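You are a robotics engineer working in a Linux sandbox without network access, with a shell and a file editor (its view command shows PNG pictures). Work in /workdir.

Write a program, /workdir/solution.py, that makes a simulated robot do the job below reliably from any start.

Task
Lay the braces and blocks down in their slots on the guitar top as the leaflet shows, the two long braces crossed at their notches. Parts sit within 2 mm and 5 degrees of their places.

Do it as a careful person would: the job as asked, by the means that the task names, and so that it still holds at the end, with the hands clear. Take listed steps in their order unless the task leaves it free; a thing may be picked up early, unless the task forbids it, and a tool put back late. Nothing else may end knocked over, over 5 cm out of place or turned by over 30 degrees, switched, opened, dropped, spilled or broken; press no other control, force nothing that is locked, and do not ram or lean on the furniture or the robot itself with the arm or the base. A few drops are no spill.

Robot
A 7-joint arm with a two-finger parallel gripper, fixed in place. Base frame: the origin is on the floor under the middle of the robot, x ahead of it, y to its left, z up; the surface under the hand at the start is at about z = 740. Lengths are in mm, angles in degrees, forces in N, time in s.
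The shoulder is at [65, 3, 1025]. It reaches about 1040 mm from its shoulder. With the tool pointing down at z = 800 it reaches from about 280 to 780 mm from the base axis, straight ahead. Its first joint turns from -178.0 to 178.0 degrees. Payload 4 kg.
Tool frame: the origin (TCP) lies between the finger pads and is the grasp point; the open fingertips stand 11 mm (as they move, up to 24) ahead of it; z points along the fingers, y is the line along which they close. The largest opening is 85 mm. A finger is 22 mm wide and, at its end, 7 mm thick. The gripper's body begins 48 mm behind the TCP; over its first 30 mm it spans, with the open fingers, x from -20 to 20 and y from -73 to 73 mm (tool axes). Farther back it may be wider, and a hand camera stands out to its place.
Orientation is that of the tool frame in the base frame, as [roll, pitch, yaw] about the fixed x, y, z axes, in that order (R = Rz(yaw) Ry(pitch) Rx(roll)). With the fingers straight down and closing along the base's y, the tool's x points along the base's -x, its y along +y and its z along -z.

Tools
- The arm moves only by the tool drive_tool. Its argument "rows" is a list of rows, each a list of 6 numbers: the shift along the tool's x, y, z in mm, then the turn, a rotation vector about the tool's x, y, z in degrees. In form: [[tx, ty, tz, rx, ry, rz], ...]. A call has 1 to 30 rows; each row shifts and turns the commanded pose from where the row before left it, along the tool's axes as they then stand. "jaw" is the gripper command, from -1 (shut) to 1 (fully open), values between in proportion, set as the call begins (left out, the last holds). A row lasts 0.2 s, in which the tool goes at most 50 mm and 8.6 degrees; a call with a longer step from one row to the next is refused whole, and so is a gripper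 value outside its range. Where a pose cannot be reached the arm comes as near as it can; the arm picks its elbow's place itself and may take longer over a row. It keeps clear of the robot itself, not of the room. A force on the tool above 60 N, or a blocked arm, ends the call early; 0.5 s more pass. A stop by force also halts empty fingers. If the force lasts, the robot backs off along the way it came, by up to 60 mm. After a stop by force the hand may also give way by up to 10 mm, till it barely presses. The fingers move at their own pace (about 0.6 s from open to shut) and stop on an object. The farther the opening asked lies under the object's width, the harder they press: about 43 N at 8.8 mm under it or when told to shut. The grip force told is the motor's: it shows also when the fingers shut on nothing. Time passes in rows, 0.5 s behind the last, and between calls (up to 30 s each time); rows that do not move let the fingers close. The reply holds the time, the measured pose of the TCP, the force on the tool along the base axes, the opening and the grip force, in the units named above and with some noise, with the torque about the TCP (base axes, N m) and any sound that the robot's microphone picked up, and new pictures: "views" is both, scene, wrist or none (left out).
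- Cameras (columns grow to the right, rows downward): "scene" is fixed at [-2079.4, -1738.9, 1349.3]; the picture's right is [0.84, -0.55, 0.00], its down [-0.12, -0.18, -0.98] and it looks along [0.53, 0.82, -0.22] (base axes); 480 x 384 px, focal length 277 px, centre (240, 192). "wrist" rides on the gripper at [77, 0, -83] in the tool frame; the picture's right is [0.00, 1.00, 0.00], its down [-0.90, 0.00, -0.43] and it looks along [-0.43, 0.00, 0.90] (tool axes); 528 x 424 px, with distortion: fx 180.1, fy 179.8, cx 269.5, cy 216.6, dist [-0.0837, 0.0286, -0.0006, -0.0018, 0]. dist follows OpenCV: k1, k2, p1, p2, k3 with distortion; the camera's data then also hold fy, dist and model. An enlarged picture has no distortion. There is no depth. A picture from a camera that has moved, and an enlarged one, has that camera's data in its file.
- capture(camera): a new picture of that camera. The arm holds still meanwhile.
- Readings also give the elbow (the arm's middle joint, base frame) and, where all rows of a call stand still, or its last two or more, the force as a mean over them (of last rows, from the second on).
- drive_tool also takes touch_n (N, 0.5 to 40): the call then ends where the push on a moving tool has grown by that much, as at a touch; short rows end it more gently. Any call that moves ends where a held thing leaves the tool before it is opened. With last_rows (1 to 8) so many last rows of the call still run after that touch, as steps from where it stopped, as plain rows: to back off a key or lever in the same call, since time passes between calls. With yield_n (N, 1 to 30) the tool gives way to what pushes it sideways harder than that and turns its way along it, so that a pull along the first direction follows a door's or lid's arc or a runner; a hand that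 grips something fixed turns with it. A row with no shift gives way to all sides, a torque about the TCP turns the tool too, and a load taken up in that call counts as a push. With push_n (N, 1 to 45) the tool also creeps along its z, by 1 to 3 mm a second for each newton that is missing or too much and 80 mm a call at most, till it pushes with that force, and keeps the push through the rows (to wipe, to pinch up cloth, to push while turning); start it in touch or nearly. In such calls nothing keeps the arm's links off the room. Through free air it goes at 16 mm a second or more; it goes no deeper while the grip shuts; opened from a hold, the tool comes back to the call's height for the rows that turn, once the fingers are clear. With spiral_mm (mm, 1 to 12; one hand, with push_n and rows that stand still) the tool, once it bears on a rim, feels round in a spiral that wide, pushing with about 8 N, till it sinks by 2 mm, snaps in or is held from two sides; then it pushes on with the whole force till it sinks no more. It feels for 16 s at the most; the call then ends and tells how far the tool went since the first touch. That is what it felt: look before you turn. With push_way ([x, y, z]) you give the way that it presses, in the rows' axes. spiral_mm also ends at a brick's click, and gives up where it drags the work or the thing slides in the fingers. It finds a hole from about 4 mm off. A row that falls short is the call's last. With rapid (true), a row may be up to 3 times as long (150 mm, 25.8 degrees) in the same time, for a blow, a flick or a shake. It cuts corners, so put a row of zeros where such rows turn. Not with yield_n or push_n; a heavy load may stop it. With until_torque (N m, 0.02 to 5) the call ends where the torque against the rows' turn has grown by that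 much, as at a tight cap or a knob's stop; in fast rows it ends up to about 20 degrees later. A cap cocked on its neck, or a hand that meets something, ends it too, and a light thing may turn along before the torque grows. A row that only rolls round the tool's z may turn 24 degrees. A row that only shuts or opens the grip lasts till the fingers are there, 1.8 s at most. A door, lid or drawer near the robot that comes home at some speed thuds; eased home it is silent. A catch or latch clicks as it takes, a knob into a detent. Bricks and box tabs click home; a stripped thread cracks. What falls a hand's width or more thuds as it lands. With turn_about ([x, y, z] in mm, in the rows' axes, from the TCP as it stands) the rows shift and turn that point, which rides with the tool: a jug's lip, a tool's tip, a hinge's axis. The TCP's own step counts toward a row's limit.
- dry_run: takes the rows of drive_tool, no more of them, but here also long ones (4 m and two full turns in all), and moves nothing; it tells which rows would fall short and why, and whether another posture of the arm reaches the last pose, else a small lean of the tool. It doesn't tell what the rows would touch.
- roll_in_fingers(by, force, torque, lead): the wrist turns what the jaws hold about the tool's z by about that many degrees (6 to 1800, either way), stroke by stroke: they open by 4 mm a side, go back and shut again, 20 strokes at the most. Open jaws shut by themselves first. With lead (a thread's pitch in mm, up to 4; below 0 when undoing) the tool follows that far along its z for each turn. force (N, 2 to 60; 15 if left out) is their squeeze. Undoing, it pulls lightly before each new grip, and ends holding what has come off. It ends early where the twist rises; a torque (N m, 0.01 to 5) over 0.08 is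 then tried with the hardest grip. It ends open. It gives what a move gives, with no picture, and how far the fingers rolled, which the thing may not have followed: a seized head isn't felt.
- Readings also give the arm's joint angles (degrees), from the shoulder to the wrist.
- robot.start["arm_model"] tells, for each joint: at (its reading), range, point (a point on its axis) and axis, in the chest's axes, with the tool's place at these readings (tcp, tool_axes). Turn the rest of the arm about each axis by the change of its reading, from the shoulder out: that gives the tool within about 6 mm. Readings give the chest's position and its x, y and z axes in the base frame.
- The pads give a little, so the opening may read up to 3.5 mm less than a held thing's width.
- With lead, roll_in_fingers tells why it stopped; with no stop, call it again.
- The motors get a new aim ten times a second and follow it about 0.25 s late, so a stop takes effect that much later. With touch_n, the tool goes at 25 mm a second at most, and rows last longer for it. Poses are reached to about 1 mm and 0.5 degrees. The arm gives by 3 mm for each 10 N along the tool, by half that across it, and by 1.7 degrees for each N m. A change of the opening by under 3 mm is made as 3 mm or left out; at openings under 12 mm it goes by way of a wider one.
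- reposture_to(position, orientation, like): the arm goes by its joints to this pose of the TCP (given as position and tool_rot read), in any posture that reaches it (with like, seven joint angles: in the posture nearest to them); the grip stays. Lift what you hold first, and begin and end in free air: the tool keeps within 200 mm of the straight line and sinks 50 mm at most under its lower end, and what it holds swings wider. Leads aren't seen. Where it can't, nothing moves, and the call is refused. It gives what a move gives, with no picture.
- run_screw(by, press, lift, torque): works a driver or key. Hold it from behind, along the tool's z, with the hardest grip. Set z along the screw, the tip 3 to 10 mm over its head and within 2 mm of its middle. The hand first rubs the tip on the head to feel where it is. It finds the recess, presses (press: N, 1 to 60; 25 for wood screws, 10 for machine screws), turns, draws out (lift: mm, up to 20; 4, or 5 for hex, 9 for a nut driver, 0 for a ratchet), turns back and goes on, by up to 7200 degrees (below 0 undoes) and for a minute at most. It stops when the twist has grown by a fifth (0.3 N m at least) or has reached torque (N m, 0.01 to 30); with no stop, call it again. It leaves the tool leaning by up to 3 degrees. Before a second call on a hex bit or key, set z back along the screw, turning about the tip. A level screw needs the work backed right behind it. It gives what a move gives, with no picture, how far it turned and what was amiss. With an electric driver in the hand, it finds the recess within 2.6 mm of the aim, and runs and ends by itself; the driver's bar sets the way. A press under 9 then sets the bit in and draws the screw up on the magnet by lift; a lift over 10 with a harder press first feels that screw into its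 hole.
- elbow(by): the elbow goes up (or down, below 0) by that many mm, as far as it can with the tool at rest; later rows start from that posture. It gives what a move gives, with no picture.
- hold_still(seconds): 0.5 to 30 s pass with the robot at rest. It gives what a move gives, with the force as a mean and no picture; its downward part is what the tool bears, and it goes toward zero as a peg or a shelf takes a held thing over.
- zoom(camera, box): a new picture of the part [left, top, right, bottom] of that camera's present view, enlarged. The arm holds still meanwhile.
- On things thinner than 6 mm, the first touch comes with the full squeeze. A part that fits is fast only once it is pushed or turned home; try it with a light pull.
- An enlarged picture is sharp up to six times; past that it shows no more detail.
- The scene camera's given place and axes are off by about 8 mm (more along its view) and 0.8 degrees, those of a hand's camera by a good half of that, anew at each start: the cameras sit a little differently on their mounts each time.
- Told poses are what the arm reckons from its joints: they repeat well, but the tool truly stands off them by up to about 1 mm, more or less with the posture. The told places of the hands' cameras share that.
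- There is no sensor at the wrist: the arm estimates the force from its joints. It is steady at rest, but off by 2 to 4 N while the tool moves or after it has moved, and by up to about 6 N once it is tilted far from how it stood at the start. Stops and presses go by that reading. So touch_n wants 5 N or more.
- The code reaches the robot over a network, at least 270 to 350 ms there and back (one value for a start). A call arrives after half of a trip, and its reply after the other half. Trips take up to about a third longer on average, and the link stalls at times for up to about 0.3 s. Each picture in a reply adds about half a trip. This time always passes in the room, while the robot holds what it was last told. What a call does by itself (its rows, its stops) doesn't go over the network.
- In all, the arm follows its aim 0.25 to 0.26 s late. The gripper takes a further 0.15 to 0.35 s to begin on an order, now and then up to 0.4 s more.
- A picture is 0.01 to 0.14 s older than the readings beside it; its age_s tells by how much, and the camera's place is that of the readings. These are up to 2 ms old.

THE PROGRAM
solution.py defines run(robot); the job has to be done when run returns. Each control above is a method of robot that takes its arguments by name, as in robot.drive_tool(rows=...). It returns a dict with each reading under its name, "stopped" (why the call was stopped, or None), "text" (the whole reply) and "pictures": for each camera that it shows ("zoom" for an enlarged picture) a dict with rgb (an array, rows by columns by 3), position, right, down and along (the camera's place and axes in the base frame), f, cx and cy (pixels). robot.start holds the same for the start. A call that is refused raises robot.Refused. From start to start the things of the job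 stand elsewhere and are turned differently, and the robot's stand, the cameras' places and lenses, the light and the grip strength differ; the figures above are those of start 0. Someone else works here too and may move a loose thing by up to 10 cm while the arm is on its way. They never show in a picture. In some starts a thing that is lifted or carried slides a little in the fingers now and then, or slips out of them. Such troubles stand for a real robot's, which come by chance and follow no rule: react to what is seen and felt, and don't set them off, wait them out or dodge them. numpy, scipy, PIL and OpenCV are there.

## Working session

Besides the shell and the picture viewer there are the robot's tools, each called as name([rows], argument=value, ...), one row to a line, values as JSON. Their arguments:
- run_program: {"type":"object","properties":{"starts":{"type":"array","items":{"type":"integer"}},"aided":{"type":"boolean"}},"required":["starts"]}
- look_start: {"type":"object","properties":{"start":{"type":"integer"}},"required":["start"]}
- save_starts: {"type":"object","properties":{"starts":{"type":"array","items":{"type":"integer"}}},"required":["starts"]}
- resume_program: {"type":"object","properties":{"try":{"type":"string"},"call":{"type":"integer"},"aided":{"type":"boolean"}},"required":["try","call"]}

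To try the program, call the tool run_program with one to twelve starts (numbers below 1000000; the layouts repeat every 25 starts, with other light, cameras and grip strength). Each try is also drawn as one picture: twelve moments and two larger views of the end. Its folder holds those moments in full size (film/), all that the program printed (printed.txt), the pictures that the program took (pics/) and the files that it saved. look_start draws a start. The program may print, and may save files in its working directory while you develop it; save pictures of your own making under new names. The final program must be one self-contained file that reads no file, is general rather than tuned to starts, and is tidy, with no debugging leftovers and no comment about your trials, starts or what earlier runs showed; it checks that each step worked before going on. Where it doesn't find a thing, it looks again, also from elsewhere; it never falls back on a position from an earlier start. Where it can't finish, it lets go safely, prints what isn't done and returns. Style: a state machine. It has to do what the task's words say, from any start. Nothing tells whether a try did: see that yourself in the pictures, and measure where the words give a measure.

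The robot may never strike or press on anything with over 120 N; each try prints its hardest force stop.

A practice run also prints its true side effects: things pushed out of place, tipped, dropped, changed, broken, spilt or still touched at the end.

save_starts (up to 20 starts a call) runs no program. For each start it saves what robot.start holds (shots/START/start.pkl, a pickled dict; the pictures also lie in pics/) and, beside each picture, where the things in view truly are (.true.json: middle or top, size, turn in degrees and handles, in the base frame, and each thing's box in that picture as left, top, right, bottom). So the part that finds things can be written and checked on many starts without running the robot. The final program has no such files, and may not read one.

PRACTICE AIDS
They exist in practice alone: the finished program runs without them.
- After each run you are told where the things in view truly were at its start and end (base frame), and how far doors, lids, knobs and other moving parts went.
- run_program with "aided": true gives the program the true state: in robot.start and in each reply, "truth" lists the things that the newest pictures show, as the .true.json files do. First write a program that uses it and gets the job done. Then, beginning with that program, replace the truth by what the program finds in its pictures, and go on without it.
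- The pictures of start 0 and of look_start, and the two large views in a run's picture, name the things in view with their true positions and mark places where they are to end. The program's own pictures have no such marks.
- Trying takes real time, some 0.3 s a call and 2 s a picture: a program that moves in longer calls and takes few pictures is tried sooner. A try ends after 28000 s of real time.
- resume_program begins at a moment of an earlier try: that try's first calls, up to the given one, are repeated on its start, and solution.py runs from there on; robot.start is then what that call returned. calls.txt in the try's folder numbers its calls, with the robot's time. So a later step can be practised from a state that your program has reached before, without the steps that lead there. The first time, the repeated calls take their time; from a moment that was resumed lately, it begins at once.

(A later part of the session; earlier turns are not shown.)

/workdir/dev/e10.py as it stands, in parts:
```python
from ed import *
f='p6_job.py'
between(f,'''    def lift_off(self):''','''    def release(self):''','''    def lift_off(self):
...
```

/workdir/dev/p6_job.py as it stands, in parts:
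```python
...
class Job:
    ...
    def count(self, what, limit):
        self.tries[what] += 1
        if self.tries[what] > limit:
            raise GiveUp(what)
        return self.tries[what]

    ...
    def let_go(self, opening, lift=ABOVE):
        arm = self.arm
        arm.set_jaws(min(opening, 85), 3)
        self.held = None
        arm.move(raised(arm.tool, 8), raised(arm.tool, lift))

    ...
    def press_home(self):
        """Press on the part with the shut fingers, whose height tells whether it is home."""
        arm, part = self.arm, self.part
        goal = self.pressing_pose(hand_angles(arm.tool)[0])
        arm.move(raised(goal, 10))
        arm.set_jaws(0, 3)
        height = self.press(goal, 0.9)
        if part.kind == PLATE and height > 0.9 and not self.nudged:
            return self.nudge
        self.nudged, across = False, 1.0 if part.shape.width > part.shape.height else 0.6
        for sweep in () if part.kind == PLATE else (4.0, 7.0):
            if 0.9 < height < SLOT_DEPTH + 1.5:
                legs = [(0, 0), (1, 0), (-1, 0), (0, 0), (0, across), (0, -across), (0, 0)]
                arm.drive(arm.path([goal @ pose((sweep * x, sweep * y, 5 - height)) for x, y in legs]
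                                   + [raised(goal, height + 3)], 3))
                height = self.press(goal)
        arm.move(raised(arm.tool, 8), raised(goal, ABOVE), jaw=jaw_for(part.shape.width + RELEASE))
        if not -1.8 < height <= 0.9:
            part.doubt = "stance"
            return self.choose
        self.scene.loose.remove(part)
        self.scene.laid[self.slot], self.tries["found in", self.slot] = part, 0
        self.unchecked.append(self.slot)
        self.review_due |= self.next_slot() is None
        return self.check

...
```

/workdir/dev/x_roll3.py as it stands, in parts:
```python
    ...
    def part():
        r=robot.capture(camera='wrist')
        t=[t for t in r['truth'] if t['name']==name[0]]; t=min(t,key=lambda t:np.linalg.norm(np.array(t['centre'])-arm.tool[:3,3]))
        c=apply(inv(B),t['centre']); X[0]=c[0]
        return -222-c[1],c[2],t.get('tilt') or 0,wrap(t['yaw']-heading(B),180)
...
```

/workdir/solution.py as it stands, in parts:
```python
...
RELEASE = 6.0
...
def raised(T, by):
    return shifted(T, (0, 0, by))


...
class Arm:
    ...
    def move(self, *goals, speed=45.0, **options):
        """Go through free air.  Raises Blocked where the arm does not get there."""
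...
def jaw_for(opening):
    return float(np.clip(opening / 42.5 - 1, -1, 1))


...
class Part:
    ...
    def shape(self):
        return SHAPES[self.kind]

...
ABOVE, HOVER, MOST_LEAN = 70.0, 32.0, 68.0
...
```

```bash
cd /workdir; sed "s/@@/shut/" dev/probe3.py > solution.py
```

```text
(no output)
```

resume_program(try="066_start120", call=306, aided=true)

```text
start 120: the program ran to its end; ended at 570 s after 2 calls; force stops 0; side effects: br short6 is still touched; picture: runs/072_start120/film.png
truly, at the start (base frame, mm): long lower brace middle [580.0, 390.0, 748.0], turned -4.0 degrees; long upper brace middle [523.0, -115.0, 748.0], turned -2.0 degrees; thick brace middle [641.0, 431.0, 749.0], turned -1.0 degrees; tone bar middle [829.0, -156.0, 747.0], turned -54.0 degrees; tone bar middle [515.0, -328.0, 747.0], turned -169.0 degrees; short brace middle [443.0, -177.0, 745.0], turned 18.0 degrees; short brace middle [584.0, -178.0, 745.0], turned 23.0 degrees; short brace middle [657.0, -230.0, 745.0], turned 21.0 degrees; short brace middle [682.0, 475.0, 745.0], turned -26.0 degrees; neck block middle [627.0, -380.0, 760.0], turned 29.0 degrees; tail block middle [590.0, -258.0, 760.0], turned -40.0 degrees; square cleat middle [499.0, -251.0, 743.0], turned -120.0 degrees
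truly, at the end (base frame, mm): long upper brace middle [523.0, -115.0, 748.0], turned -2.0 degrees; tone bar middle [829.0, -156.0, 747.0], turned -54.0 degrees; short brace middle [625.0, 111.0, 760.0], turned 42.0 degrees; short brace middle [450.0, 73.0, 760.0], turned -42.0 degrees; short brace middle [482.0, 112.0, 760.0], turned -42.0 degrees; short brace middle [501.0, 235.0, 760.0], turned 90.0 degrees; short brace middle [605.0, 234.0, 760.0], turned 90.0 degrees; short brace middle [656.0, 72.0, 841.0], turned 42.0 degrees; flat strip middle [553.0, 294.0, 759.0], turned 0.0 degrees; neck block middle [627.0, -380.0, 760.0], turned 29.0 degrees; tail block middle [590.0, -258.0, 760.0], turned -40.0 degrees; bridge plate middle [553.0, 70.0, 757.0], turned 0.0 degrees; bracing leaflet middle [892.0, 245.0, 873.0], turned -99.0 degrees
[656.6, 73.0, 789.9] [179.8, 0.1, 41.8] [-2.2, -0.4, 1.5] stopped in row 10: the force on the tool changed by as much as was asked; the commanded pose now lies on the row's line, as far along as the tool got
[[-1.000e-02  3.000e-02 -8.000e+00 -0.000e+00 -0.000e+00 -0.000e+00]
 [-1.300e-01  5.000e-02 -1.036e+01  3.000e-02  2.000e-02  0.000e+00]
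 [-2.600e-01  9.000e-02 -2.071e+01  7.000e-02  3.000e-02  0.000e+00]
 [-2.500e-01  6.000e-02 -2.071e+01  7.000e-02  3.000e-02 -0.000e+00]
 [-1.200e-01  2.000e-02 -1.036e+01  3.000e-02  2.000e-02 -0.000e+00]]
shut [([656.0, 72.0, 841.0], 42.0, 0)]
```

```bash
cd /workdir; sed -n 38,76p dev/p1_geo.py; sed -i "s|^    if MODE=='shut':.*|&\n    if MODE=='fix':\n        arm.move(raised(arm.tool, 1.2)); arm.set_jaws(13, 3); arm.move(raised(arm.tool, 8), raised(arm.tool, ABOVE))|" dev/probe3.py; sed "s/@@/fix/" dev/probe3.py > solution.py; tail -8 solution.py
```

```text
NOTCH_AT, NOTCH_WIDTH = 15.0, 10.8
REST_HEIGHT = 10.0
LEAFLET_HALF, LEAFLET_RIDGE, LEAFLET_HEIGHT = (96.5, 210.0), 48.0, 265.0

# kind: length, width, height, length and end height of the scallops, colour
KINDS = {
    "flat strip": (130, 16, 8, 0, 0, "light"),
    "square cleat": (17, 17, 7, 0, 0, "dark"),
    "bridge plate": (74, 22, 4, 0, 0, "dark"),
    "short brace": (46, 7, 11, 13.8, 4.7, "light"),
    "thick brace": (190, 12, 17, 45, 4.7, "light"),
    "tone bar": (125, 8, 13, 37.5, 4.7, "light"),
    "long lower brace": (290, 9, 16, 45, 4.7, "light"),
    "long upper brace": (290, 9, 16, 45, 4.7, "light"),
    "tail block": (62, 15, 40, 0, 0, "dark"),
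    "neck block": (55, 28, 40, 0, 0, "dark"),
}
LOWER, UPPER, PLATE = "long lower brace", "long upper brace", "bridge plate"

# The slots in the leaflet's order: kind, x, y, heading (for a long brace, towards its notch).
SLOTS = [
    ("flat strip", 0.0, 162.0, 0), ("square cleat", -62.1, -162.8, 45), (PLATE, 0.0, -61.6, 0),
    ("short brace", -52.0, 103.3, 90), ("short brace", 52.0, 103.3, 90),
    ("short brace", -71.0, -20.6, -42), ("short brace", 71.0, -20.6, 42),
    ("short brace", -103.1, -58.6, -42), ("short brace", 103.1, -58.6, 42),
    ("thick brace", 0.0, 138.1, 0), ("tone bar", 18.0, -108.7, -24), ("tone bar", -4.0, -142.7, -24),
    (LOWER, 10.1, -7.9, 132), (UPPER, -10.1, -7.9, 48),
    ("tail block", 0.0, -188.7, 0), ("neck block", 0.0, 189.7, 0),
]

# ------------------------------------------------------------------ the robot
UPPER_ARM, FOREARM, HAND_LENGTH = 421.0, 314.4, 309.5
CAMERA_PLACE, CAMERA_TILT = (76.7, 0.0, -83.5), 25.5
FINGER_HALF, FINGER_THICK = 11.0, 7.5
PICTURE_SIZE = (528, 424)
RELEASE = 6.0


# ------------------------------------------------------------------ poses
    jaw=jaw_for(12.7)
    print(np.round(arm.rows(arm.path([raised(arm.tool, 8), raised(goal, ABOVE)])),2))
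    if MODE=='same': arm.move(raised(arm.tool, 8), raised(goal, ABOVE), jaw=jaw)
    if MODE=='shut': arm.move(raised(arm.tool, 8), raised(goal, ABOVE))
    if MODE=='fix':
        arm.move(raised(arm.tool, 1.2)); arm.set_jaws(13, 3); arm.move(raised(arm.tool, 8), raised(arm.tool, ABOVE))
    r=robot.drive_tool(rows=[[0,0,-10,0,0,0]],views='wrist')
    print(MODE,[(t['centre'],t['yaw'],t.get('tilt')) for t in r['truth'] if t['name']=='short brace' and np.linalg.norm((t['centre']-p)[:2])<40])
```

resume_program(try="066_start120", call=306, aided=true)

```text
start 120: the program ran to its end; ended at 572 s after 4 calls; force stops 0; side effects: none; picture: runs/073_start120/film.png
truly, at the start (base frame, mm): long lower brace middle [580.0, 390.0, 748.0], turned -4.0 degrees; long upper brace middle [523.0, -115.0, 748.0], turned -2.0 degrees; thick brace middle [641.0, 431.0, 749.0], turned -1.0 degrees; tone bar middle [829.0, -156.0, 747.0], turned -54.0 degrees; tone bar middle [515.0, -328.0, 747.0], turned -169.0 degrees; short brace middle [443.0, -177.0, 745.0], turned 18.0 degrees; short brace middle [584.0, -178.0, 745.0], turned 23.0 degrees; short brace middle [657.0, -230.0, 745.0], turned 21.0 degrees; short brace middle [682.0, 475.0, 745.0], turned -26.0 degrees; neck block middle [627.0, -380.0, 760.0], turned 29.0 degrees; tail block middle [590.0, -258.0, 760.0], turned -40.0 degrees; square cleat middle [499.0, -251.0, 743.0], turned -120.0 degrees
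truly, at the end (base frame, mm): long upper brace middle [523.0, -115.0, 748.0], turned -2.0 degrees; tone bar middle [829.0, -156.0, 747.0], turned -54.0 degrees; tone bar middle [515.0, -328.0, 747.0], turned -169.0 degrees; short brace middle [625.0, 111.0, 760.0], turned 42.0 degrees; short brace middle [450.0, 73.0, 760.0], turned -42.0 degrees; short brace middle [482.0, 112.0, 760.0], turned -42.0 degrees; short brace middle [501.0, 235.0, 760.0], turned 90.0 degrees; short brace middle [605.0, 234.0, 760.0], turned 90.0 degrees; short brace middle [657.0, 73.0, 760.0], turned 42.0 degrees; flat strip middle [553.0, 294.0, 759.0], turned 0.0 degrees; neck block middle [627.0, -380.0, 760.0], turned 29.0 degrees; tail block middle [590.0, -258.0, 760.0], turned -40.0 degrees; bridge plate middle [553.0, 70.0, 757.0], turned 0.0 degrees; bracing leaflet middle [892.0, 245.0, 873.0], turned -99.0 degrees
[656.6, 73.0, 789.9] [179.8, 0.1, 41.8] [-2.2, -0.4, 1.5] stopped in row 10: the force on the tool changed by as much as was asked; the commanded pose now lies on the row's line, as far along as the tool got
[[-1.000e-02  3.000e-02 -8.000e+00 -0.000e+00 -0.000e+00 -0.000e+00]
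 [-1.300e-01  5.000e-02 -1.036e+01  3.000e-02  2.000e-02  0.000e+00]
 [-2.600e-01  9.000e-02 -2.071e+01  7.000e-02  3.000e-02  0.000e+00]
 [-2.500e-01  6.000e-02 -2.071e+01  7.000e-02  3.000e-02 -0.000e+00]
 [-1.200e-01  2.000e-02 -1.036e+01  3.000e-02  2.000e-02 -0.000e+00]]
fix [([657.0, 73.0, 760.0], 42.0, 0)]
```

resume_program(try="066_start115", call=529, aided=true)

```text
start 115: the program ran to its end; ended at 1079 s after 4 calls; force stops 0; side effects: none; picture: runs/074_start115/film.png
truly, at the start (base frame, mm): long lower brace middle [172.0, 582.0, 748.0], turned 47.0 degrees; long upper brace middle [509.0, 200.0, 748.0], turned 45.0 degrees; thick brace middle [159.0, 630.0, 749.0], turned 46.0 degrees; tone bar middle [654.0, 29.0, 747.0], turned 70.0 degrees; tone bar middle [623.0, 235.0, 747.0], turned -144.0 degrees; short brace middle [532.0, 45.0, 745.0], turned 54.0 degrees; short brace middle [639.0, 145.0, 745.0], turned 73.0 degrees; short brace middle [90.0, 694.0, 745.0], turned 25.0 degrees; short brace middle [672.0, 349.0, 745.0], turned 43.0 degrees; short brace middle [147.0, 691.0, 745.0], turned 39.0 degrees; neck block middle [720.0, 115.0, 760.0], turned 161.0 degrees; tail block middle [525.0, 151.0, 760.0], turned 34.0 degrees; square cleat middle [708.0, 244.0, 743.0], turned -17.0 degrees; bracing leaflet middle [518.0, 640.0, 873.0], turned -43.0 degrees
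truly, at the end (base frame, mm): long lower brace middle [172.0, 582.0, 748.0], turned 47.0 degrees; long upper brace middle [509.0, 200.0, 748.0], turned 45.0 degrees; thick brace middle [161.0, 630.0, 749.0], turned 47.0 degrees; tone bar middle [654.0, 29.0, 747.0], turned 70.0 degrees; tone bar middle [623.0, 235.0, 747.0], turned -144.0 degrees; short brace middle [298.0, 487.0, 760.0], turned 135.0 degrees; short brace middle [302.0, 263.0, 760.0], turned 3.0 degrees; short brace middle [297.0, 313.0, 760.0], turned 3.0 degrees; short brace middle [398.0, 414.0, 760.0], turned 87.0 degrees; short brace middle [223.0, 415.0, 760.0], turned 135.0 degrees; short brace middle [448.0, 409.0, 760.0], turned -93.0 degrees; flat strip middle [219.0, 493.0, 759.0], turned 45.0 degrees; neck block middle [720.0, 115.0, 760.0], turned 161.0 degrees; tail block middle [525.0, 151.0, 760.0], turned 34.0 degrees; bridge plate middle [377.0, 335.0, 757.0], turned 45.0 degrees; bracing leaflet middle [518.0, 640.0, 873.0], turned -43.0 degrees
[447.9, 409.6, 789.7] [180.0, 0.1, 87.1] [0.2, -0.4, 2.2] stopped in row 10: the force on the tool changed by as much as was asked; the commanded pose now lies on the row's line, as far along as the tool got
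[[-1.000e-02  0.000e+00 -8.000e+00  0.000e+00 -0.000e+00 -0.000e+00]
 [-1.300e-01  1.000e-02 -1.036e+01  0.000e+00  2.000e-02  0.000e+00]
 [-2.600e-01  3.000e-02 -2.071e+01  0.000e+00  3.000e-02  0.000e+00]
 [-2.500e-01  3.000e-02 -2.071e+01  0.000e+00  3.000e-02  0.000e+00]
 [-1.200e-01  1.000e-02 -1.036e+01  0.000e+00  2.000e-02  0.000e+00]]
fix [([448.0, 409.0, 760.0], -93.0, 0)]
```

```bash
cd /workdir; cp -r dev dev_bak11; cd dev; python3 - <<'EOF'
t=open('p6_job.py').read()
old="        arm.move(raised(arm.tool, 8), raised(goal, ABOVE), jaw=jaw_for(part.shape.width + RELEASE))\n"
new="        arm.move(raised(arm.tool, 1.2))\n        self.let_go(13)  # a narrow part can catch on the shut tips, so they open before they rise\n"
assert t.count(old)==1
open('p6_job.py','w').write(t.replace(old,new))
EOF
python3 fin.py; cd ..; rm -rf __pycache__; diff final_v2.py solution.py; cp solution.py final_v3.py; cat dev/res.py
```

```text
unused local votes count
unused local votes count
2229 lines; over 120: 0
2035c2035,2036
<         arm.move(raised(arm.tool, 8), raised(goal, ABOVE), jaw=jaw_for(part.shape.width + RELEASE))
---
>         arm.move(raised(arm.tool, 1.2))
>         self.let_go(13)  # a narrow part can catch on the shut tips, so they open before they rise
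"""res.py RUN DUMP TIME [extra]: solution.py that goes on from this dump's scene; prints the call to resume at."""
import sys,pickle,re,os,numpy as np
run,n,t=sys.argv[1],int(sys.argv[2]),float(sys.argv[3])
os.system('sh mk.sh')
D=pickle.load(open(f'../runs/{run}/d{n:03d}.pkl','rb')); s=D['scene']; err=pickle.load(open(f'../runs/{run}/d001.pkl','rb'))['views'][0]['err']
open('../solution.py','a').write(f'''
def _prep(J):
    s=_pk.loads({pickle.dumps(s)!r}); S=Scene(s['board']); S.bounds,S.leaflet,S.rest,S.hue=s['bounds'],s['leaflet'],s['rest'],s['hue']
    S.loose=[Part(*p) for p in s['loose']]; S.laid={{i:Part(*v) for i,v in s['laid'].items()}}
    J.scene=S; J.arm.mount_error=np.array({err.tolist()}); J.planner=Planner(J.arm,S); J.find_template=J.choose
    J.tries["parts were not found where they had been seen"]=1
    if 'wrist' not in J.robot.start.get('pictures',{{}}): J.robot.start['pictures']=J.robot.capture(camera='wrist')['pictures']
PREP.append(_prep)
'''+sys.stdin.read())
L=[l for l in open(f'../runs/{run}/calls.txt')]
for l in L:
    m=re.findall(r'[\d.]+',l)
    if len(m)>1 and abs(float(m[1])-t)<0.3: print(l[:100].strip())
```

run_program(starts=[131,132,133,134,135,136,137,138,139,140,141,142])

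```text
start 131: the program ran to its end; ended at 1021 s after 578 calls; force stops 0; side effects: none; picture: runs/075_start131/film.png
truly, at the start (base frame, mm): long lower brace middle [138.0, 628.0, 748.0], turned 47.0 degrees; long upper brace middle [463.0, 226.0, 748.0], turned 47.0 degrees; thick brace middle [119.0, 683.0, 749.0], turned 50.0 degrees; short brace middle [8.0, 669.0, 745.0], turned 41.0 degrees; short brace middle [524.0, 236.0, 745.0], turned 55.0 degrees; short brace middle [84.0, 703.0, 745.0], turned 36.0 degrees; short brace middle [96.0, 771.0, 745.0], turned 16.0 degrees; flat strip middle [24.0, 802.0, 744.0], turned 68.0 degrees; neck block middle [700.0, 137.0, 760.0], turned -165.0 degrees; bridge plate middle [-28.0, 569.0, 752.0], turned 46.0 degrees; plate rest middle [-28.0, 569.0, 745.0], turned 46.0 degrees
truly, at the end (base frame, mm): long lower brace middle [311.0, 415.0, 763.0], turned -3.0 degrees; long upper brace middle [296.0, 401.0, 763.0], turned -87.0 degrees; thick brace middle [200.0, 511.0, 764.0], turned 45.0 degrees; tone bar middle [387.0, 349.0, 762.0], turned 21.0 degrees; tone bar middle [396.0, 309.0, 762.0], turned -159.0 degrees; short brace middle [262.0, 349.0, 760.0], turned 3.0 degrees; short brace middle [266.0, 299.0, 760.0], turned 3.0 degrees; short brace middle [262.0, 523.0, 760.0], turned 135.0 degrees; short brace middle [363.0, 450.0, 760.0], turned 87.0 degrees; short brace middle [188.0, 449.0, 760.0], turned 135.0 degrees; short brace middle [412.0, 444.0, 760.0], turned 87.0 degrees; flat strip middle [183.0, 528.0, 759.0], turned 45.0 degrees; neck block middle [163.0, 548.0, 775.0], turned -135.0 degrees; tail block middle [431.0, 280.0, 775.0], turned 45.0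 degrees; bridge plate middle [342.0, 370.0, 757.0], turned 45.0 degrees; square cleat middle [370.0, 255.0, 758.0], turned 180.0 degrees
The long upper brace has slipped out of the fingers.
All braces and blocks lie in their slots.

start 132: the program ran to its end; ended at 1487 s after 776 calls; force stops 0; side effects: none; picture: runs/075_start132/film.png
truly, at the start (base frame, mm): long lower brace middle [152.0, 502.0, 748.0], turned 49.0 degrees; long upper brace middle [578.0, 125.0, 748.0], turned 39.0 degrees; thick brace middle [187.0, 602.0, 749.0], turned 45.0 degrees; tone bar middle [416.0, 32.0, 747.0], turned 137.0 degrees; tone bar middle [624.0, 46.0, 747.0], turned 45.0 degrees; short brace middle [43.0, 557.0, 745.0], turned 80.0 degrees; short brace middle [136.0, 616.0, 745.0], turned 38.0 degrees; short brace middle [706.0, 270.0, 745.0], turned 32.0 degrees; short brace middle [84.0, 639.0, 745.0], turned 25.0 degrees; flat strip middle [304.0, 735.0, 744.0], turned 153.0 degrees; neck block middle [840.0, 167.0, 760.0], turned -159.0 degrees; tail block middle [735.0, 148.0, 760.0], turned -147.0 degrees; bridge plate middle [37.0, 472.0, 752.0], turned 37.0 degrees; plate rest middle [37.0, 472.0, 745.0], turned 37.0 degrees
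truly, at the end (base frame, mm): long lower brace middle [381.0, 344.0, 763.0], turned -3.0 degrees; long upper brace middle [367.0, 329.0, 763.0], turned -87.0 degrees; thick brace middle [271.0, 441.0, 764.0], turned 45.0 degrees; tone bar middle [466.0, 239.0, 762.0], turned -159.0 degrees; tone bar middle [458.0, 278.0, 762.0], turned 21.0 degrees; short brace middle [332.0, 277.0, 760.0], turned 3.0 degrees; short brace middle [333.0, 452.0, 760.0], turned 135.0 degrees; short brace middle [483.0, 373.0, 760.0], turned 87.0 degrees; short brace middle [434.0, 379.0, 760.0], turned 87.0 degrees; short brace middle [259.0, 379.0, 760.0], turned 135.0 degrees; short brace middle [337.0, 228.0, 760.0], turned 3.0 degrees; flat strip middle [254.0, 458.0, 759.0], turned 45.0 degrees; neck block middle [234.0, 477.0, 775.0], turned -135.0 degrees; tail block middle [501.0, 209.0, 775.0], turned -135.0 degrees; bridge plate middle [413.0, 299.0, 757.0], turned 45.0 degrees; square cleat middle [440.0, 184.0, 758.0], turned -90.0 degrees
The flat strip has slipped out of the fingers.
The bridge plate has slipped out of the fingers.
The bridge plate has slipped out of the fingers.
The tail block has slipped out of the fingers.
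All braces and blocks lie in their slots.

start 133: the program ran to its end; ended at 941 s after 536 calls; force stops 0; side effects: none; picture: runs/075_start133/film.png
truly, at the start (base frame, mm): long lower brace middle [152.0, 644.0, 748.0], turned 49.0 degrees; long upper brace middle [514.0, 265.0, 748.0], turned 39.0 degrees; thick brace middle [168.0, 719.0, 749.0], turned 47.0 degrees; tone bar middle [309.0, 195.0, 747.0], turned 130.0 degrees; tone bar middle [583.0, 266.0, 747.0], turned 52.0 degrees; short brace middle [614.0, 195.0, 745.0], turned 41.0 degrees; short brace middle [72.0, 623.0, 745.0], turned 27.0 degrees; short brace middle [589.0, 214.0, 745.0], turned 58.0 degrees; short brace middle [63.0, 726.0, 745.0], turned 40.0 degrees; short brace middle [682.0, 277.0, 745.0], turned 50.0 degrees; short brace middle [138.0, 777.0, 745.0], turned 72.0 degrees; flat strip middle [258.0, 805.0, 744.0], turned 140.0 degrees; neck block middle [677.0, 350.0, 760.0], turned -46.0 degrees; tail block middle [564.0, 65.0, 760.0], turned -8.0 degrees; bridge plate middle [-13.0, 619.0, 752.0], turned 35.0 degrees; square cleat middle [655.0, 231.0, 743.0], turned 126.0 degrees
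truly, at the end (base frame, mm): long lower brace middle [346.0, 450.0, 763.0], turned -3.0 degrees; long upper brace middle [332.0, 436.0, 763.0], turned -87.0 degrees; thick brace middle [236.0, 547.0, 764.0], turned 45.0 degrees; tone bar middle [431.0, 345.0, 762.0], turned -159.0 degrees; tone bar middle [423.0, 385.0, 762.0], turned 21.0 degrees; short brace middle [448.0, 481.0, 760.0], turned 87.0 degrees; short brace middle [297.0, 558.0, 760.0], turned 135.0 degrees; short brace middle [302.0, 334.0, 760.0], turned 3.0 degrees; short brace middle [297.0, 384.0, 760.0], turned 3.0 degrees; short brace middle [223.0, 485.0, 760.0], turned 135.0 degrees; short brace middle [398.0, 484.0, 760.0], turned 87.0 degrees; flat strip middle [219.0, 564.0, 759.0], turned 45.0 degrees; neck block middle [199.0, 584.0, 775.0], turned 45.0 degrees; tail block middle [467.0, 316.0, 775.0], turned 45.0 degrees; bridge plate middle [377.0, 405.0, 757.0], turned 45.0 degrees; square cleat middle [404.0, 290.0, 758.0], turned 90.0 degrees
All braces and blocks lie in their slots.

start 134: the program ran to its end; ended at 1144 s after 633 calls; force stops 0; side effects: none; picture: runs/075_start134/film.png
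truly, at the start (base frame, mm): long upper brace middle [520.0, 249.0, 748.0], turned 43.0 degrees; tone bar middle [803.0, 207.0, 747.0], turned -98.0 degrees; tone bar middle [603.0, 292.0, 747.0], turned 45.0 degrees; short brace middle [560.0, 176.0, 745.0], turned 72.0 degrees; short brace middle [624.0, 198.0, 745.0], turned 43.0 degrees; short brace middle [594.0, 226.0, 745.0], turned 17.0 degrees; neck block middle [703.0, 273.0, 760.0], turned 43.0 degrees; tail block middle [665.0, 169.0, 760.0], turned 98.0 degrees; square cleat middle [540.0, 126.0, 743.0], turned -159.0 degrees
truly, at the end (base frame, mm): long lower brace middle [346.0, 451.0, 763.0], turned -3.0 degrees; long upper brace middle [332.0, 437.0, 763.0], turned -87.0 degrees; thick brace middle [236.0, 547.0, 764.0], turned 45.0 degrees; tone bar middle [431.0, 345.0, 762.0], turned -159.0 degrees; tone bar middle [423.0, 385.0, 762.0], turned 21.0 degrees; short brace middle [297.0, 384.0, 760.0], turned 3.0 degrees; short brace middle [297.0, 558.0, 760.0], turned 135.0 degrees; short brace middle [301.0, 335.0, 760.0], turned 3.0 degrees; short brace middle [398.0, 485.0, 760.0], turned 87.0 degrees; short brace middle [224.0, 485.0, 760.0], turned 135.0 degrees; short brace middle [447.0, 480.0, 760.0], turned 87.0 degrees; flat strip middle [218.0, 563.0, 759.0], turned -135.0 degrees; neck block middle [198.0, 584.0, 775.0], turned 45.0 degrees; tail block middle [467.0, 316.0, 775.0], turned 45.0 degrees; bridge plate middle [377.0, 406.0, 757.0], turned 45.0 degrees; square cleat middle [404.0, 290.0, 758.0], turned -180.0 degrees
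The short brace has slipped out of the fingers.
All braces and blocks lie in their slots.

start 135: the program ran to its end; ended at 964 s after 551 calls; force stops 0; side effects: none; picture: runs/075_start135/film.png
truly, at the start (base frame, mm): long lower brace middle [454.0, 408.0, 748.0], turned 1.0 degrees; long upper brace middle [423.0, -124.0, 748.0], turned -7.0 degrees; thick brace middle [524.0, 444.0, 749.0], turned -2.0 degrees; tone bar middle [500.0, -323.0, 747.0], turned 137.0 degrees; tone bar middle [322.0, -239.0, 747.0], turned -133.0 degrees; short brace middle [420.0, -191.0, 745.0], turned -32.0 degrees; short brace middle [394.0, 512.0, 745.0], turned -29.0 degrees; short brace middle [508.0, -247.0, 745.0], turned -10.0 degrees; short brace middle [471.0, 490.0, 745.0], turned 11.0 degrees; short brace middle [646.0, -199.0, 745.0], turned -21.0 degrees; short brace middle [553.0, 497.0, 745.0], turned 31.0 degrees; flat strip middle [637.0, 598.0, 744.0], turned -108.0 degrees; neck block middle [673.0, -344.0, 760.0], turned 133.0 degrees; tail block middle [507.0, -183.0, 760.0], turned -6.0 degrees; bridge plate middle [323.0, 460.0, 752.0], turned 17.0 degrees; square cleat middle [730.0, -220.0, 743.0], turned -67.0 degrees
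truly, at the end (base frame, mm): long lower brace middle [463.0, 124.0, 763.0], turned -48.0 degrees; long upper brace middle [443.0, 124.0, 763.0], turned -132.0 degrees; thick brace middle [453.0, 270.0, 764.0], turned 0.0 degrees; tone bar middle [470.0, 23.0, 762.0], turned 156.0 degrees; tone bar middle [449.0, -11.0, 762.0], turned -24.0 degrees; short brace middle [505.0, 234.0, 760.0], turned 90.0 degrees; short brace middle [556.0, 73.0, 760.0], turned 42.0 degrees; short brace middle [524.0, 111.0, 760.0], turned 42.0 degrees; short brace middle [349.0, 73.0, 760.0], turned -42.0 degrees; short brace middle [401.0, 234.0, 760.0], turned 90.0 degrees; short brace middle [381.0, 111.0, 760.0], turned -42.0 degrees; flat strip middle [453.0, 294.0, 759.0], turned 180.0 degrees; neck block middle [453.0, 322.0, 775.0], turned 180.0 degrees; tail block middle [453.0, -57.0, 775.0], turned 0.0 degrees; bridge plate middle [453.0, 70.0, 757.0], turned 0.0 degrees; square cleat middle [391.0, -32.0, 758.0], turned -135.0 degrees
The tone bar has slipped out of the fingers.
All braces and blocks lie in their slots.

start 136: the program ran to its end; ended at 995 s after 570 calls; force stops 0; side effects: none; picture: runs/075_start136/film.png
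truly, at the start (base frame, mm): long lower brace middle [120.0, 618.0, 748.0], turned 43.0 degrees; long upper brace middle [509.0, 231.0, 748.0], turned 47.0 degrees; tone bar middle [291.0, 151.0, 747.0], turned -42.0 degrees; tone bar middle [494.0, 16.0, 747.0], turned -160.0 degrees; short brace middle [501.0, 161.0, 745.0], turned 19.0 degrees; short brace middle [625.0, 205.0, 745.0], turned 54.0 degrees; short brace middle [549.0, 199.0, 745.0], turned 80.0 degrees; neck block middle [762.0, 236.0, 760.0], turned -43.0 degrees; tail block middle [558.0, 108.0, 760.0], turned 35.0 degrees; square cleat middle [451.0, 105.0, 743.0], turned -165.0 degrees
truly, at the end (base frame, mm): long lower brace middle [310.0, 415.0, 763.0], turned -3.0 degrees; long upper brace middle [296.0, 401.0, 763.0], turned -87.0 degrees; thick brace middle [200.0, 511.0, 764.0], turned 45.0 degrees; tone bar middle [395.0, 309.0, 762.0], turned 21.0 degrees; tone bar middle [387.0, 349.0, 762.0], turned -159.0 degrees; short brace middle [188.0, 450.0, 760.0], turned 135.0 degrees; short brace middle [262.0, 523.0, 760.0], turned 135.0 degrees; short brace middle [262.0, 348.0, 760.0], turned 3.0 degrees; short brace middle [363.0, 450.0, 760.0], turned 87.0 degrees; short brace middle [266.0, 299.0, 760.0], turned 3.0 degrees; short brace middle [412.0, 446.0, 760.0], turned 87.0 degrees; flat strip middle [182.0, 528.0, 759.0], turned -135.0 degrees; neck block middle [162.0, 548.0, 775.0], turned 45.0 degrees; tail block middle [431.0, 280.0, 775.0], turned 45.0 degrees; bridge plate middle [341.0, 370.0, 757.0], turned 45.0 degrees; square cleat middle [369.0, 255.0, 758.0], turned 180.0 degrees
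All braces and blocks lie in their slots.

start 137: the program ran to its end; ended at 961 s after 414 calls; force stops 0; side effects: none; picture: runs/075_start137/film.png
truly, at the start (base frame, mm): long lower brace middle [140.0, 636.0, 748.0], turned 47.0 degrees; long upper brace middle [513.0, 195.0, 748.0], turned 48.0 degrees; thick brace middle [108.0, 672.0, 749.0], turned 47.0 degrees; tone bar middle [744.0, 209.0, 747.0], turned 172.0 degrees; tone bar middle [652.0, 384.0, 747.0], turned 111.0 degrees; short brace middle [444.0, 51.0, 745.0], turned 43.0 degrees; short brace middle [22.0, 675.0, 745.0], turned 63.0 degrees; short brace middle [76.0, 710.0, 745.0], turned 41.0 degrees; short brace middle [591.0, 213.0, 745.0], turned 62.0 degrees; short brace middle [153.0, 798.0, 745.0], turned 53.0 degrees; flat strip middle [60.0, 804.0, 744.0], turned -171.0 degrees; neck block middle [621.0, 100.0, 760.0], turned -119.0 degrees; tail block middle [626.0, 188.0, 760.0], turned -123.0 degrees; bridge plate middle [-51.0, 551.0, 752.0], turned 52.0 degrees; square cleat middle [487.0, -8.0, 743.0], turned -89.0 degrees; plate rest middle [-51.0, 551.0, 745.0], turned 52.0 degrees
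truly, at the end (base frame, mm): 
The bridge plate has slipped out of the fingers.
The bridge plate has slipped out of the fingers.
The bridge plate has slipped out of the fingers.
The short brace has slipped out of the fingers.
Not finished: the short brace cannot be reached. Not laid: short brace, short brace, short brace, short brace, short brace, short brace, thick brace, tone bar, tone bar, long lower brace, long upper brace, tail block, neck block

start 138: the program ran to its end; ended at 926 s after 521 calls; force stops 0; side effects: none; picture: runs/075_start138/film.png
truly, at the start (base frame, mm): long lower brace middle [203.0, 544.0, 748.0], turned 44.0 degrees; long upper brace middle [625.0, 236.0, 748.0], turned 49.0 degrees; tone bar middle [538.0, 66.0, 747.0], turned 49.0 degrees; tone bar middle [816.0, 353.0, 747.0], turned -93.0 degrees; short brace middle [654.0, 89.0, 745.0], turned 55.0 degrees; short brace middle [607.0, 149.0, 745.0], turned 49.0 degrees; short brace middle [708.0, 249.0, 745.0], turned 15.0 degrees; neck block middle [735.0, 14.0, 760.0], turned 36.0 degrees; tail block middle [762.0, 104.0, 760.0], turned 88.0 degrees; square cleat middle [490.0, 105.0, 743.0], turned -139.0 degrees
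truly, at the end (base frame, mm): long lower brace middle [417.0, 380.0, 763.0], turned -3.0 degrees; long upper brace middle [402.0, 366.0, 763.0], turned -87.0 degrees; thick brace middle [307.0, 476.0, 764.0], turned 45.0 degrees; tone bar middle [493.0, 314.0, 762.0], turned 21.0 degrees; tone bar middle [502.0, 275.0, 762.0], turned -159.0 degrees; short brace middle [469.0, 414.0, 760.0], turned 87.0 degrees; short brace middle [372.0, 263.0, 760.0], turned 3.0 degrees; short brace middle [368.0, 313.0, 760.0], turned 3.0 degrees; short brace middle [367.0, 488.0, 760.0], turned 135.0 degrees; short brace middle [294.0, 414.0, 760.0], turned 135.0 degrees; short brace middle [518.0, 409.0, 760.0], turned 87.0 degrees; flat strip middle [289.0, 493.0, 759.0], turned 45.0 degrees; neck block middle [269.0, 512.0, 775.0], turned 45.0 degrees; tail block middle [538.0, 245.0, 775.0], turned 45.0 degrees; bridge plate middle [447.0, 335.0, 757.0], turned 45.0 degrees; square cleat middle [475.0, 220.0, 758.0], turned -180.0 degrees
All braces and blocks lie in their slots.

start 139: the program ran to its end; ended at 941 s after 519 calls; force stops 0; side effects: none; picture: runs/075_start139/film.png
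truly, at the start (base frame, mm): long lower brace middle [451.0, 360.0, 748.0], turned 0.0 degrees; long upper brace middle [470.0, -195.0, 748.0], turned -2.0 degrees; thick brace middle [502.0, 389.0, 749.0], turned 0.0 degrees; tone bar middle [607.0, -416.0, 747.0], turned 16.0 degrees; short brace middle [389.0, -242.0, 745.0], turned 32.0 degrees; short brace middle [478.0, 472.0, 745.0], turned -30.0 degrees; short brace middle [489.0, -250.0, 745.0], turned 11.0 degrees; short brace middle [445.0, 435.0, 745.0], turned 3.0 degrees; short brace middle [554.0, -241.0, 745.0], turned 1.0 degrees; short brace middle [547.0, 462.0, 745.0], turned 1.0 degrees; flat strip middle [339.0, 518.0, 744.0], turned 39.0 degrees; neck block middle [566.0, -307.0, 760.0], turned 9.0 degrees; tail block middle [490.0, -306.0, 760.0], turned 3.0 degrees; bridge plate middle [313.0, 411.0, 752.0], turned 2.0 degrees; square cleat middle [423.0, -309.0, 743.0], turned -82.0 degrees; plate rest middle [313.0, 411.0, 745.0], turned 2.0 degrees
truly, at the end (base frame, mm): long lower brace middle [463.0, 74.0, 763.0], turned -48.0 degrees; long upper brace middle [443.0, 75.0, 763.0], turned -132.0 degrees; thick brace middle [453.0, 220.0, 764.0], turned 0.0 degrees; tone bar middle [449.0, -61.0, 762.0], turned 156.0 degrees; tone bar middle [470.0, -27.0, 762.0], turned -24.0 degrees; short brace middle [349.0, 23.0, 760.0], turned -42.0 degrees; short brace middle [556.0, 23.0, 760.0], turned 42.0 degrees; short brace middle [505.0, 184.0, 760.0], turned 90.0 degrees; short brace middle [524.0, 62.0, 760.0], turned 42.0 degrees; short brace middle [401.0, 184.0, 760.0], turned 90.0 degrees; short brace middle [382.0, 62.0, 760.0], turned -42.0 degrees; flat strip middle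 [454.0, 244.0, 759.0], turned 0.0 degrees; neck block middle [453.0, 272.0, 775.0], turned 0.0 degrees; tail block middle [453.0, -107.0, 775.0], turned 0.0 degrees; bridge plate middle [452.0, 20.0, 757.0], turned 0.0 degrees; square cleat middle [391.0, -82.0, 758.0], turned -135.0 degrees
All braces and blocks lie in their slots.

start 140: the program ran to its end; ended at 880 s after 493 calls; force stops 0; side effects: none; picture: runs/075_start140/film.png
truly, at the start (base frame, mm): long lower brace middle [171.0, 582.0, 748.0], turned 47.0 degrees; long upper brace middle [509.0, 200.0, 748.0], turned 45.0 degrees; thick brace middle [159.0, 630.0, 749.0], turned 46.0 degrees; tone bar middle [654.0, 29.0, 747.0], turned 70.0 degrees; tone bar middle [623.0, 236.0, 747.0], turned -144.0 degrees; short brace middle [532.0, 45.0, 745.0], turned 54.0 degrees; short brace middle [639.0, 146.0, 745.0], turned 73.0 degrees; short brace middle [671.0, 349.0, 745.0], turned 43.0 degrees; short brace middle [146.0, 691.0, 745.0], turned 39.0 degrees; neck block middle [720.0, 115.0, 760.0], turned 161.0 degrees; tail block middle [525.0, 151.0, 760.0], turned 34.0 degrees; square cleat middle [707.0, 244.0, 743.0], turned -17.0 degrees
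truly, at the end (base frame, mm): long lower brace middle [346.0, 379.0, 763.0], turned -3.0 degrees; long upper brace middle [331.0, 365.0, 763.0], turned -87.0 degrees; thick brace middle [235.0, 476.0, 764.0], turned 45.0 degrees; tone bar middle [431.0, 274.0, 762.0], turned 21.0 degrees; tone bar middle [423.0, 314.0, 762.0], turned -159.0 degrees; short brace middle [297.0, 313.0, 760.0], turned 3.0 degrees; short brace middle [447.0, 410.0, 760.0], turned 87.0 degrees; short brace middle [398.0, 413.0, 760.0], turned 87.0 degrees; short brace middle [301.0, 263.0, 760.0], turned 3.0 degrees; short brace middle [223.0, 415.0, 760.0], turned 135.0 degrees; short brace middle [297.0, 488.0, 760.0], turned 135.0 degrees; flat strip middle [219.0, 493.0, 759.0], turned 45.0 degrees; neck block middle [199.0, 514.0, 775.0], turned -135.0 degrees; tail block middle [467.0, 245.0, 775.0], turned 45.0 degrees; bridge plate middle [377.0, 335.0, 757.0], turned 45.0 degrees; square cleat middle [405.0, 219.0, 758.0], turned 0.0 degrees
All braces and blocks lie in their slots.

start 141: the program ran to its end; ended at 911 s after 517 calls; force stops 0; side effects: none; picture: runs/075_start141/film.png
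truly, at the start (base frame, mm): long upper brace middle [538.0, 121.0, 748.0], turned 45.0 degrees; tone bar middle [636.0, -32.0, 747.0], turned -140.0 degrees; tone bar middle [732.0, 78.0, 747.0], turned -162.0 degrees; short brace middle [498.0, 18.0, 745.0], turned 69.0 degrees; short brace middle [570.0, 41.0, 745.0], turned 39.0 degrees; short brace middle [638.0, 76.0, 745.0], turned 73.0 degrees; neck block middle [761.0, 299.0, 760.0], turned 179.0 degrees; tail block middle [607.0, 147.0, 760.0], turned 40.0 degrees; square cleat middle [618.0, 262.0, 743.0], turned -56.0 degrees
truly, at the end (base frame, mm): long lower brace middle [381.0, 344.0, 763.0], turned -3.0 degrees; long upper brace middle [367.0, 330.0, 763.0], turned -87.0 degrees; thick brace middle [271.0, 441.0, 764.0], turned 45.0 degrees; tone bar middle [467.0, 239.0, 762.0], turned -159.0 degrees; tone bar middle [458.0, 278.0, 762.0], turned -159.0 degrees; short brace middle [337.0, 228.0, 760.0], turned 3.0 degrees; short brace middle [332.0, 278.0, 760.0], turned 3.0 degrees; short brace middle [332.0, 453.0, 760.0], turned 134.0 degrees; short brace middle [259.0, 378.0, 760.0], turned 135.0 degrees; short brace middle [434.0, 379.0, 760.0], turned 87.0 degrees; short brace middle [483.0, 374.0, 760.0], turned 87.0 degrees; flat strip middle [254.0, 458.0, 759.0], turned -135.0 degrees; neck block middle [234.0, 477.0, 775.0], turned -135.0 degrees; tail block middle [502.0, 209.0, 775.0], turned 45.0 degrees; bridge plate middle [412.0, 300.0, 757.0], turned 45.0 degrees; square cleat middle [439.0, 184.0, 758.0], turned 0.0 degrees
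All braces and blocks lie in their slots.

start 142: the program ran to its end; ended at 920 s after 520 calls; force stops 0; side effects: none; picture: runs/075_start142/film.png
truly, at the start (base frame, mm): long lower brace middle [435.0, 311.0, 748.0], turned 1.0 degrees; long upper brace middle [434.0, -237.0, 748.0], turned 0.0 degrees; thick brace middle [496.0, 355.0, 749.0], turned 0.0 degrees; tone bar middle [465.0, -285.0, 747.0], turned 178.0 degrees; tone bar middle [748.0, -314.0, 747.0], turned 32.0 degrees; short brace middle [383.0, -332.0, 745.0], turned -10.0 degrees; short brace middle [427.0, 412.0, 745.0], turned -15.0 degrees; short brace middle [594.0, -281.0, 745.0], turned -22.0 degrees; short brace middle [509.0, 398.0, 745.0], turned 25.0 degrees; short brace middle [677.0, -216.0, 745.0], turned -6.0 degrees; short brace middle [605.0, 402.0, 745.0], turned 35.0 degrees; flat strip middle [528.0, 489.0, 744.0], turned 148.0 degrees; neck block middle [550.0, -380.0, 760.0], turned -164.0 degrees; tail block middle [458.0, -388.0, 760.0], turned -103.0 degrees; square cleat middle [332.0, -312.0, 743.0], turned -68.0 degrees
truly, at the end (base frame, mm): long lower brace middle [464.0, 24.0, 763.0], turned -48.0 degrees; long upper brace middle [443.0, 24.0, 763.0], turned -132.0 degrees; thick brace middle [453.0, 170.0, 764.0], turned 0.0 degrees; tone bar middle [471.0, -77.0, 762.0], turned 156.0 degrees; tone bar middle [448.0, -111.0, 762.0], turned -24.0 degrees; short brace middle [349.0, -27.0, 760.0], turned -42.0 degrees; short brace middle [556.0, -27.0, 760.0], turned 42.0 degrees; short brace middle [505.0, 134.0, 760.0], turned 90.0 degrees; short brace middle [524.0, 11.0, 760.0], turned 42.0 degrees; short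 brace middle [381.0, 11.0, 760.0], turned -42.0 degrees; short brace middle [401.0, 135.0, 760.0], turned 90.0 degrees; flat strip middle [453.0, 194.0, 759.0], turned -180.0 degrees; neck block middle [454.0, 222.0, 775.0], turned 180.0 degrees; tail block middle [453.0, -157.0, 775.0], turned 0.0 degrees; bridge plate middle [453.0, -31.0, 757.0], turned 0.0 degrees; square cleat middle [391.0, -131.0, 758.0], turned -45.0 degrees
All braces and blocks lie in their slots.
```

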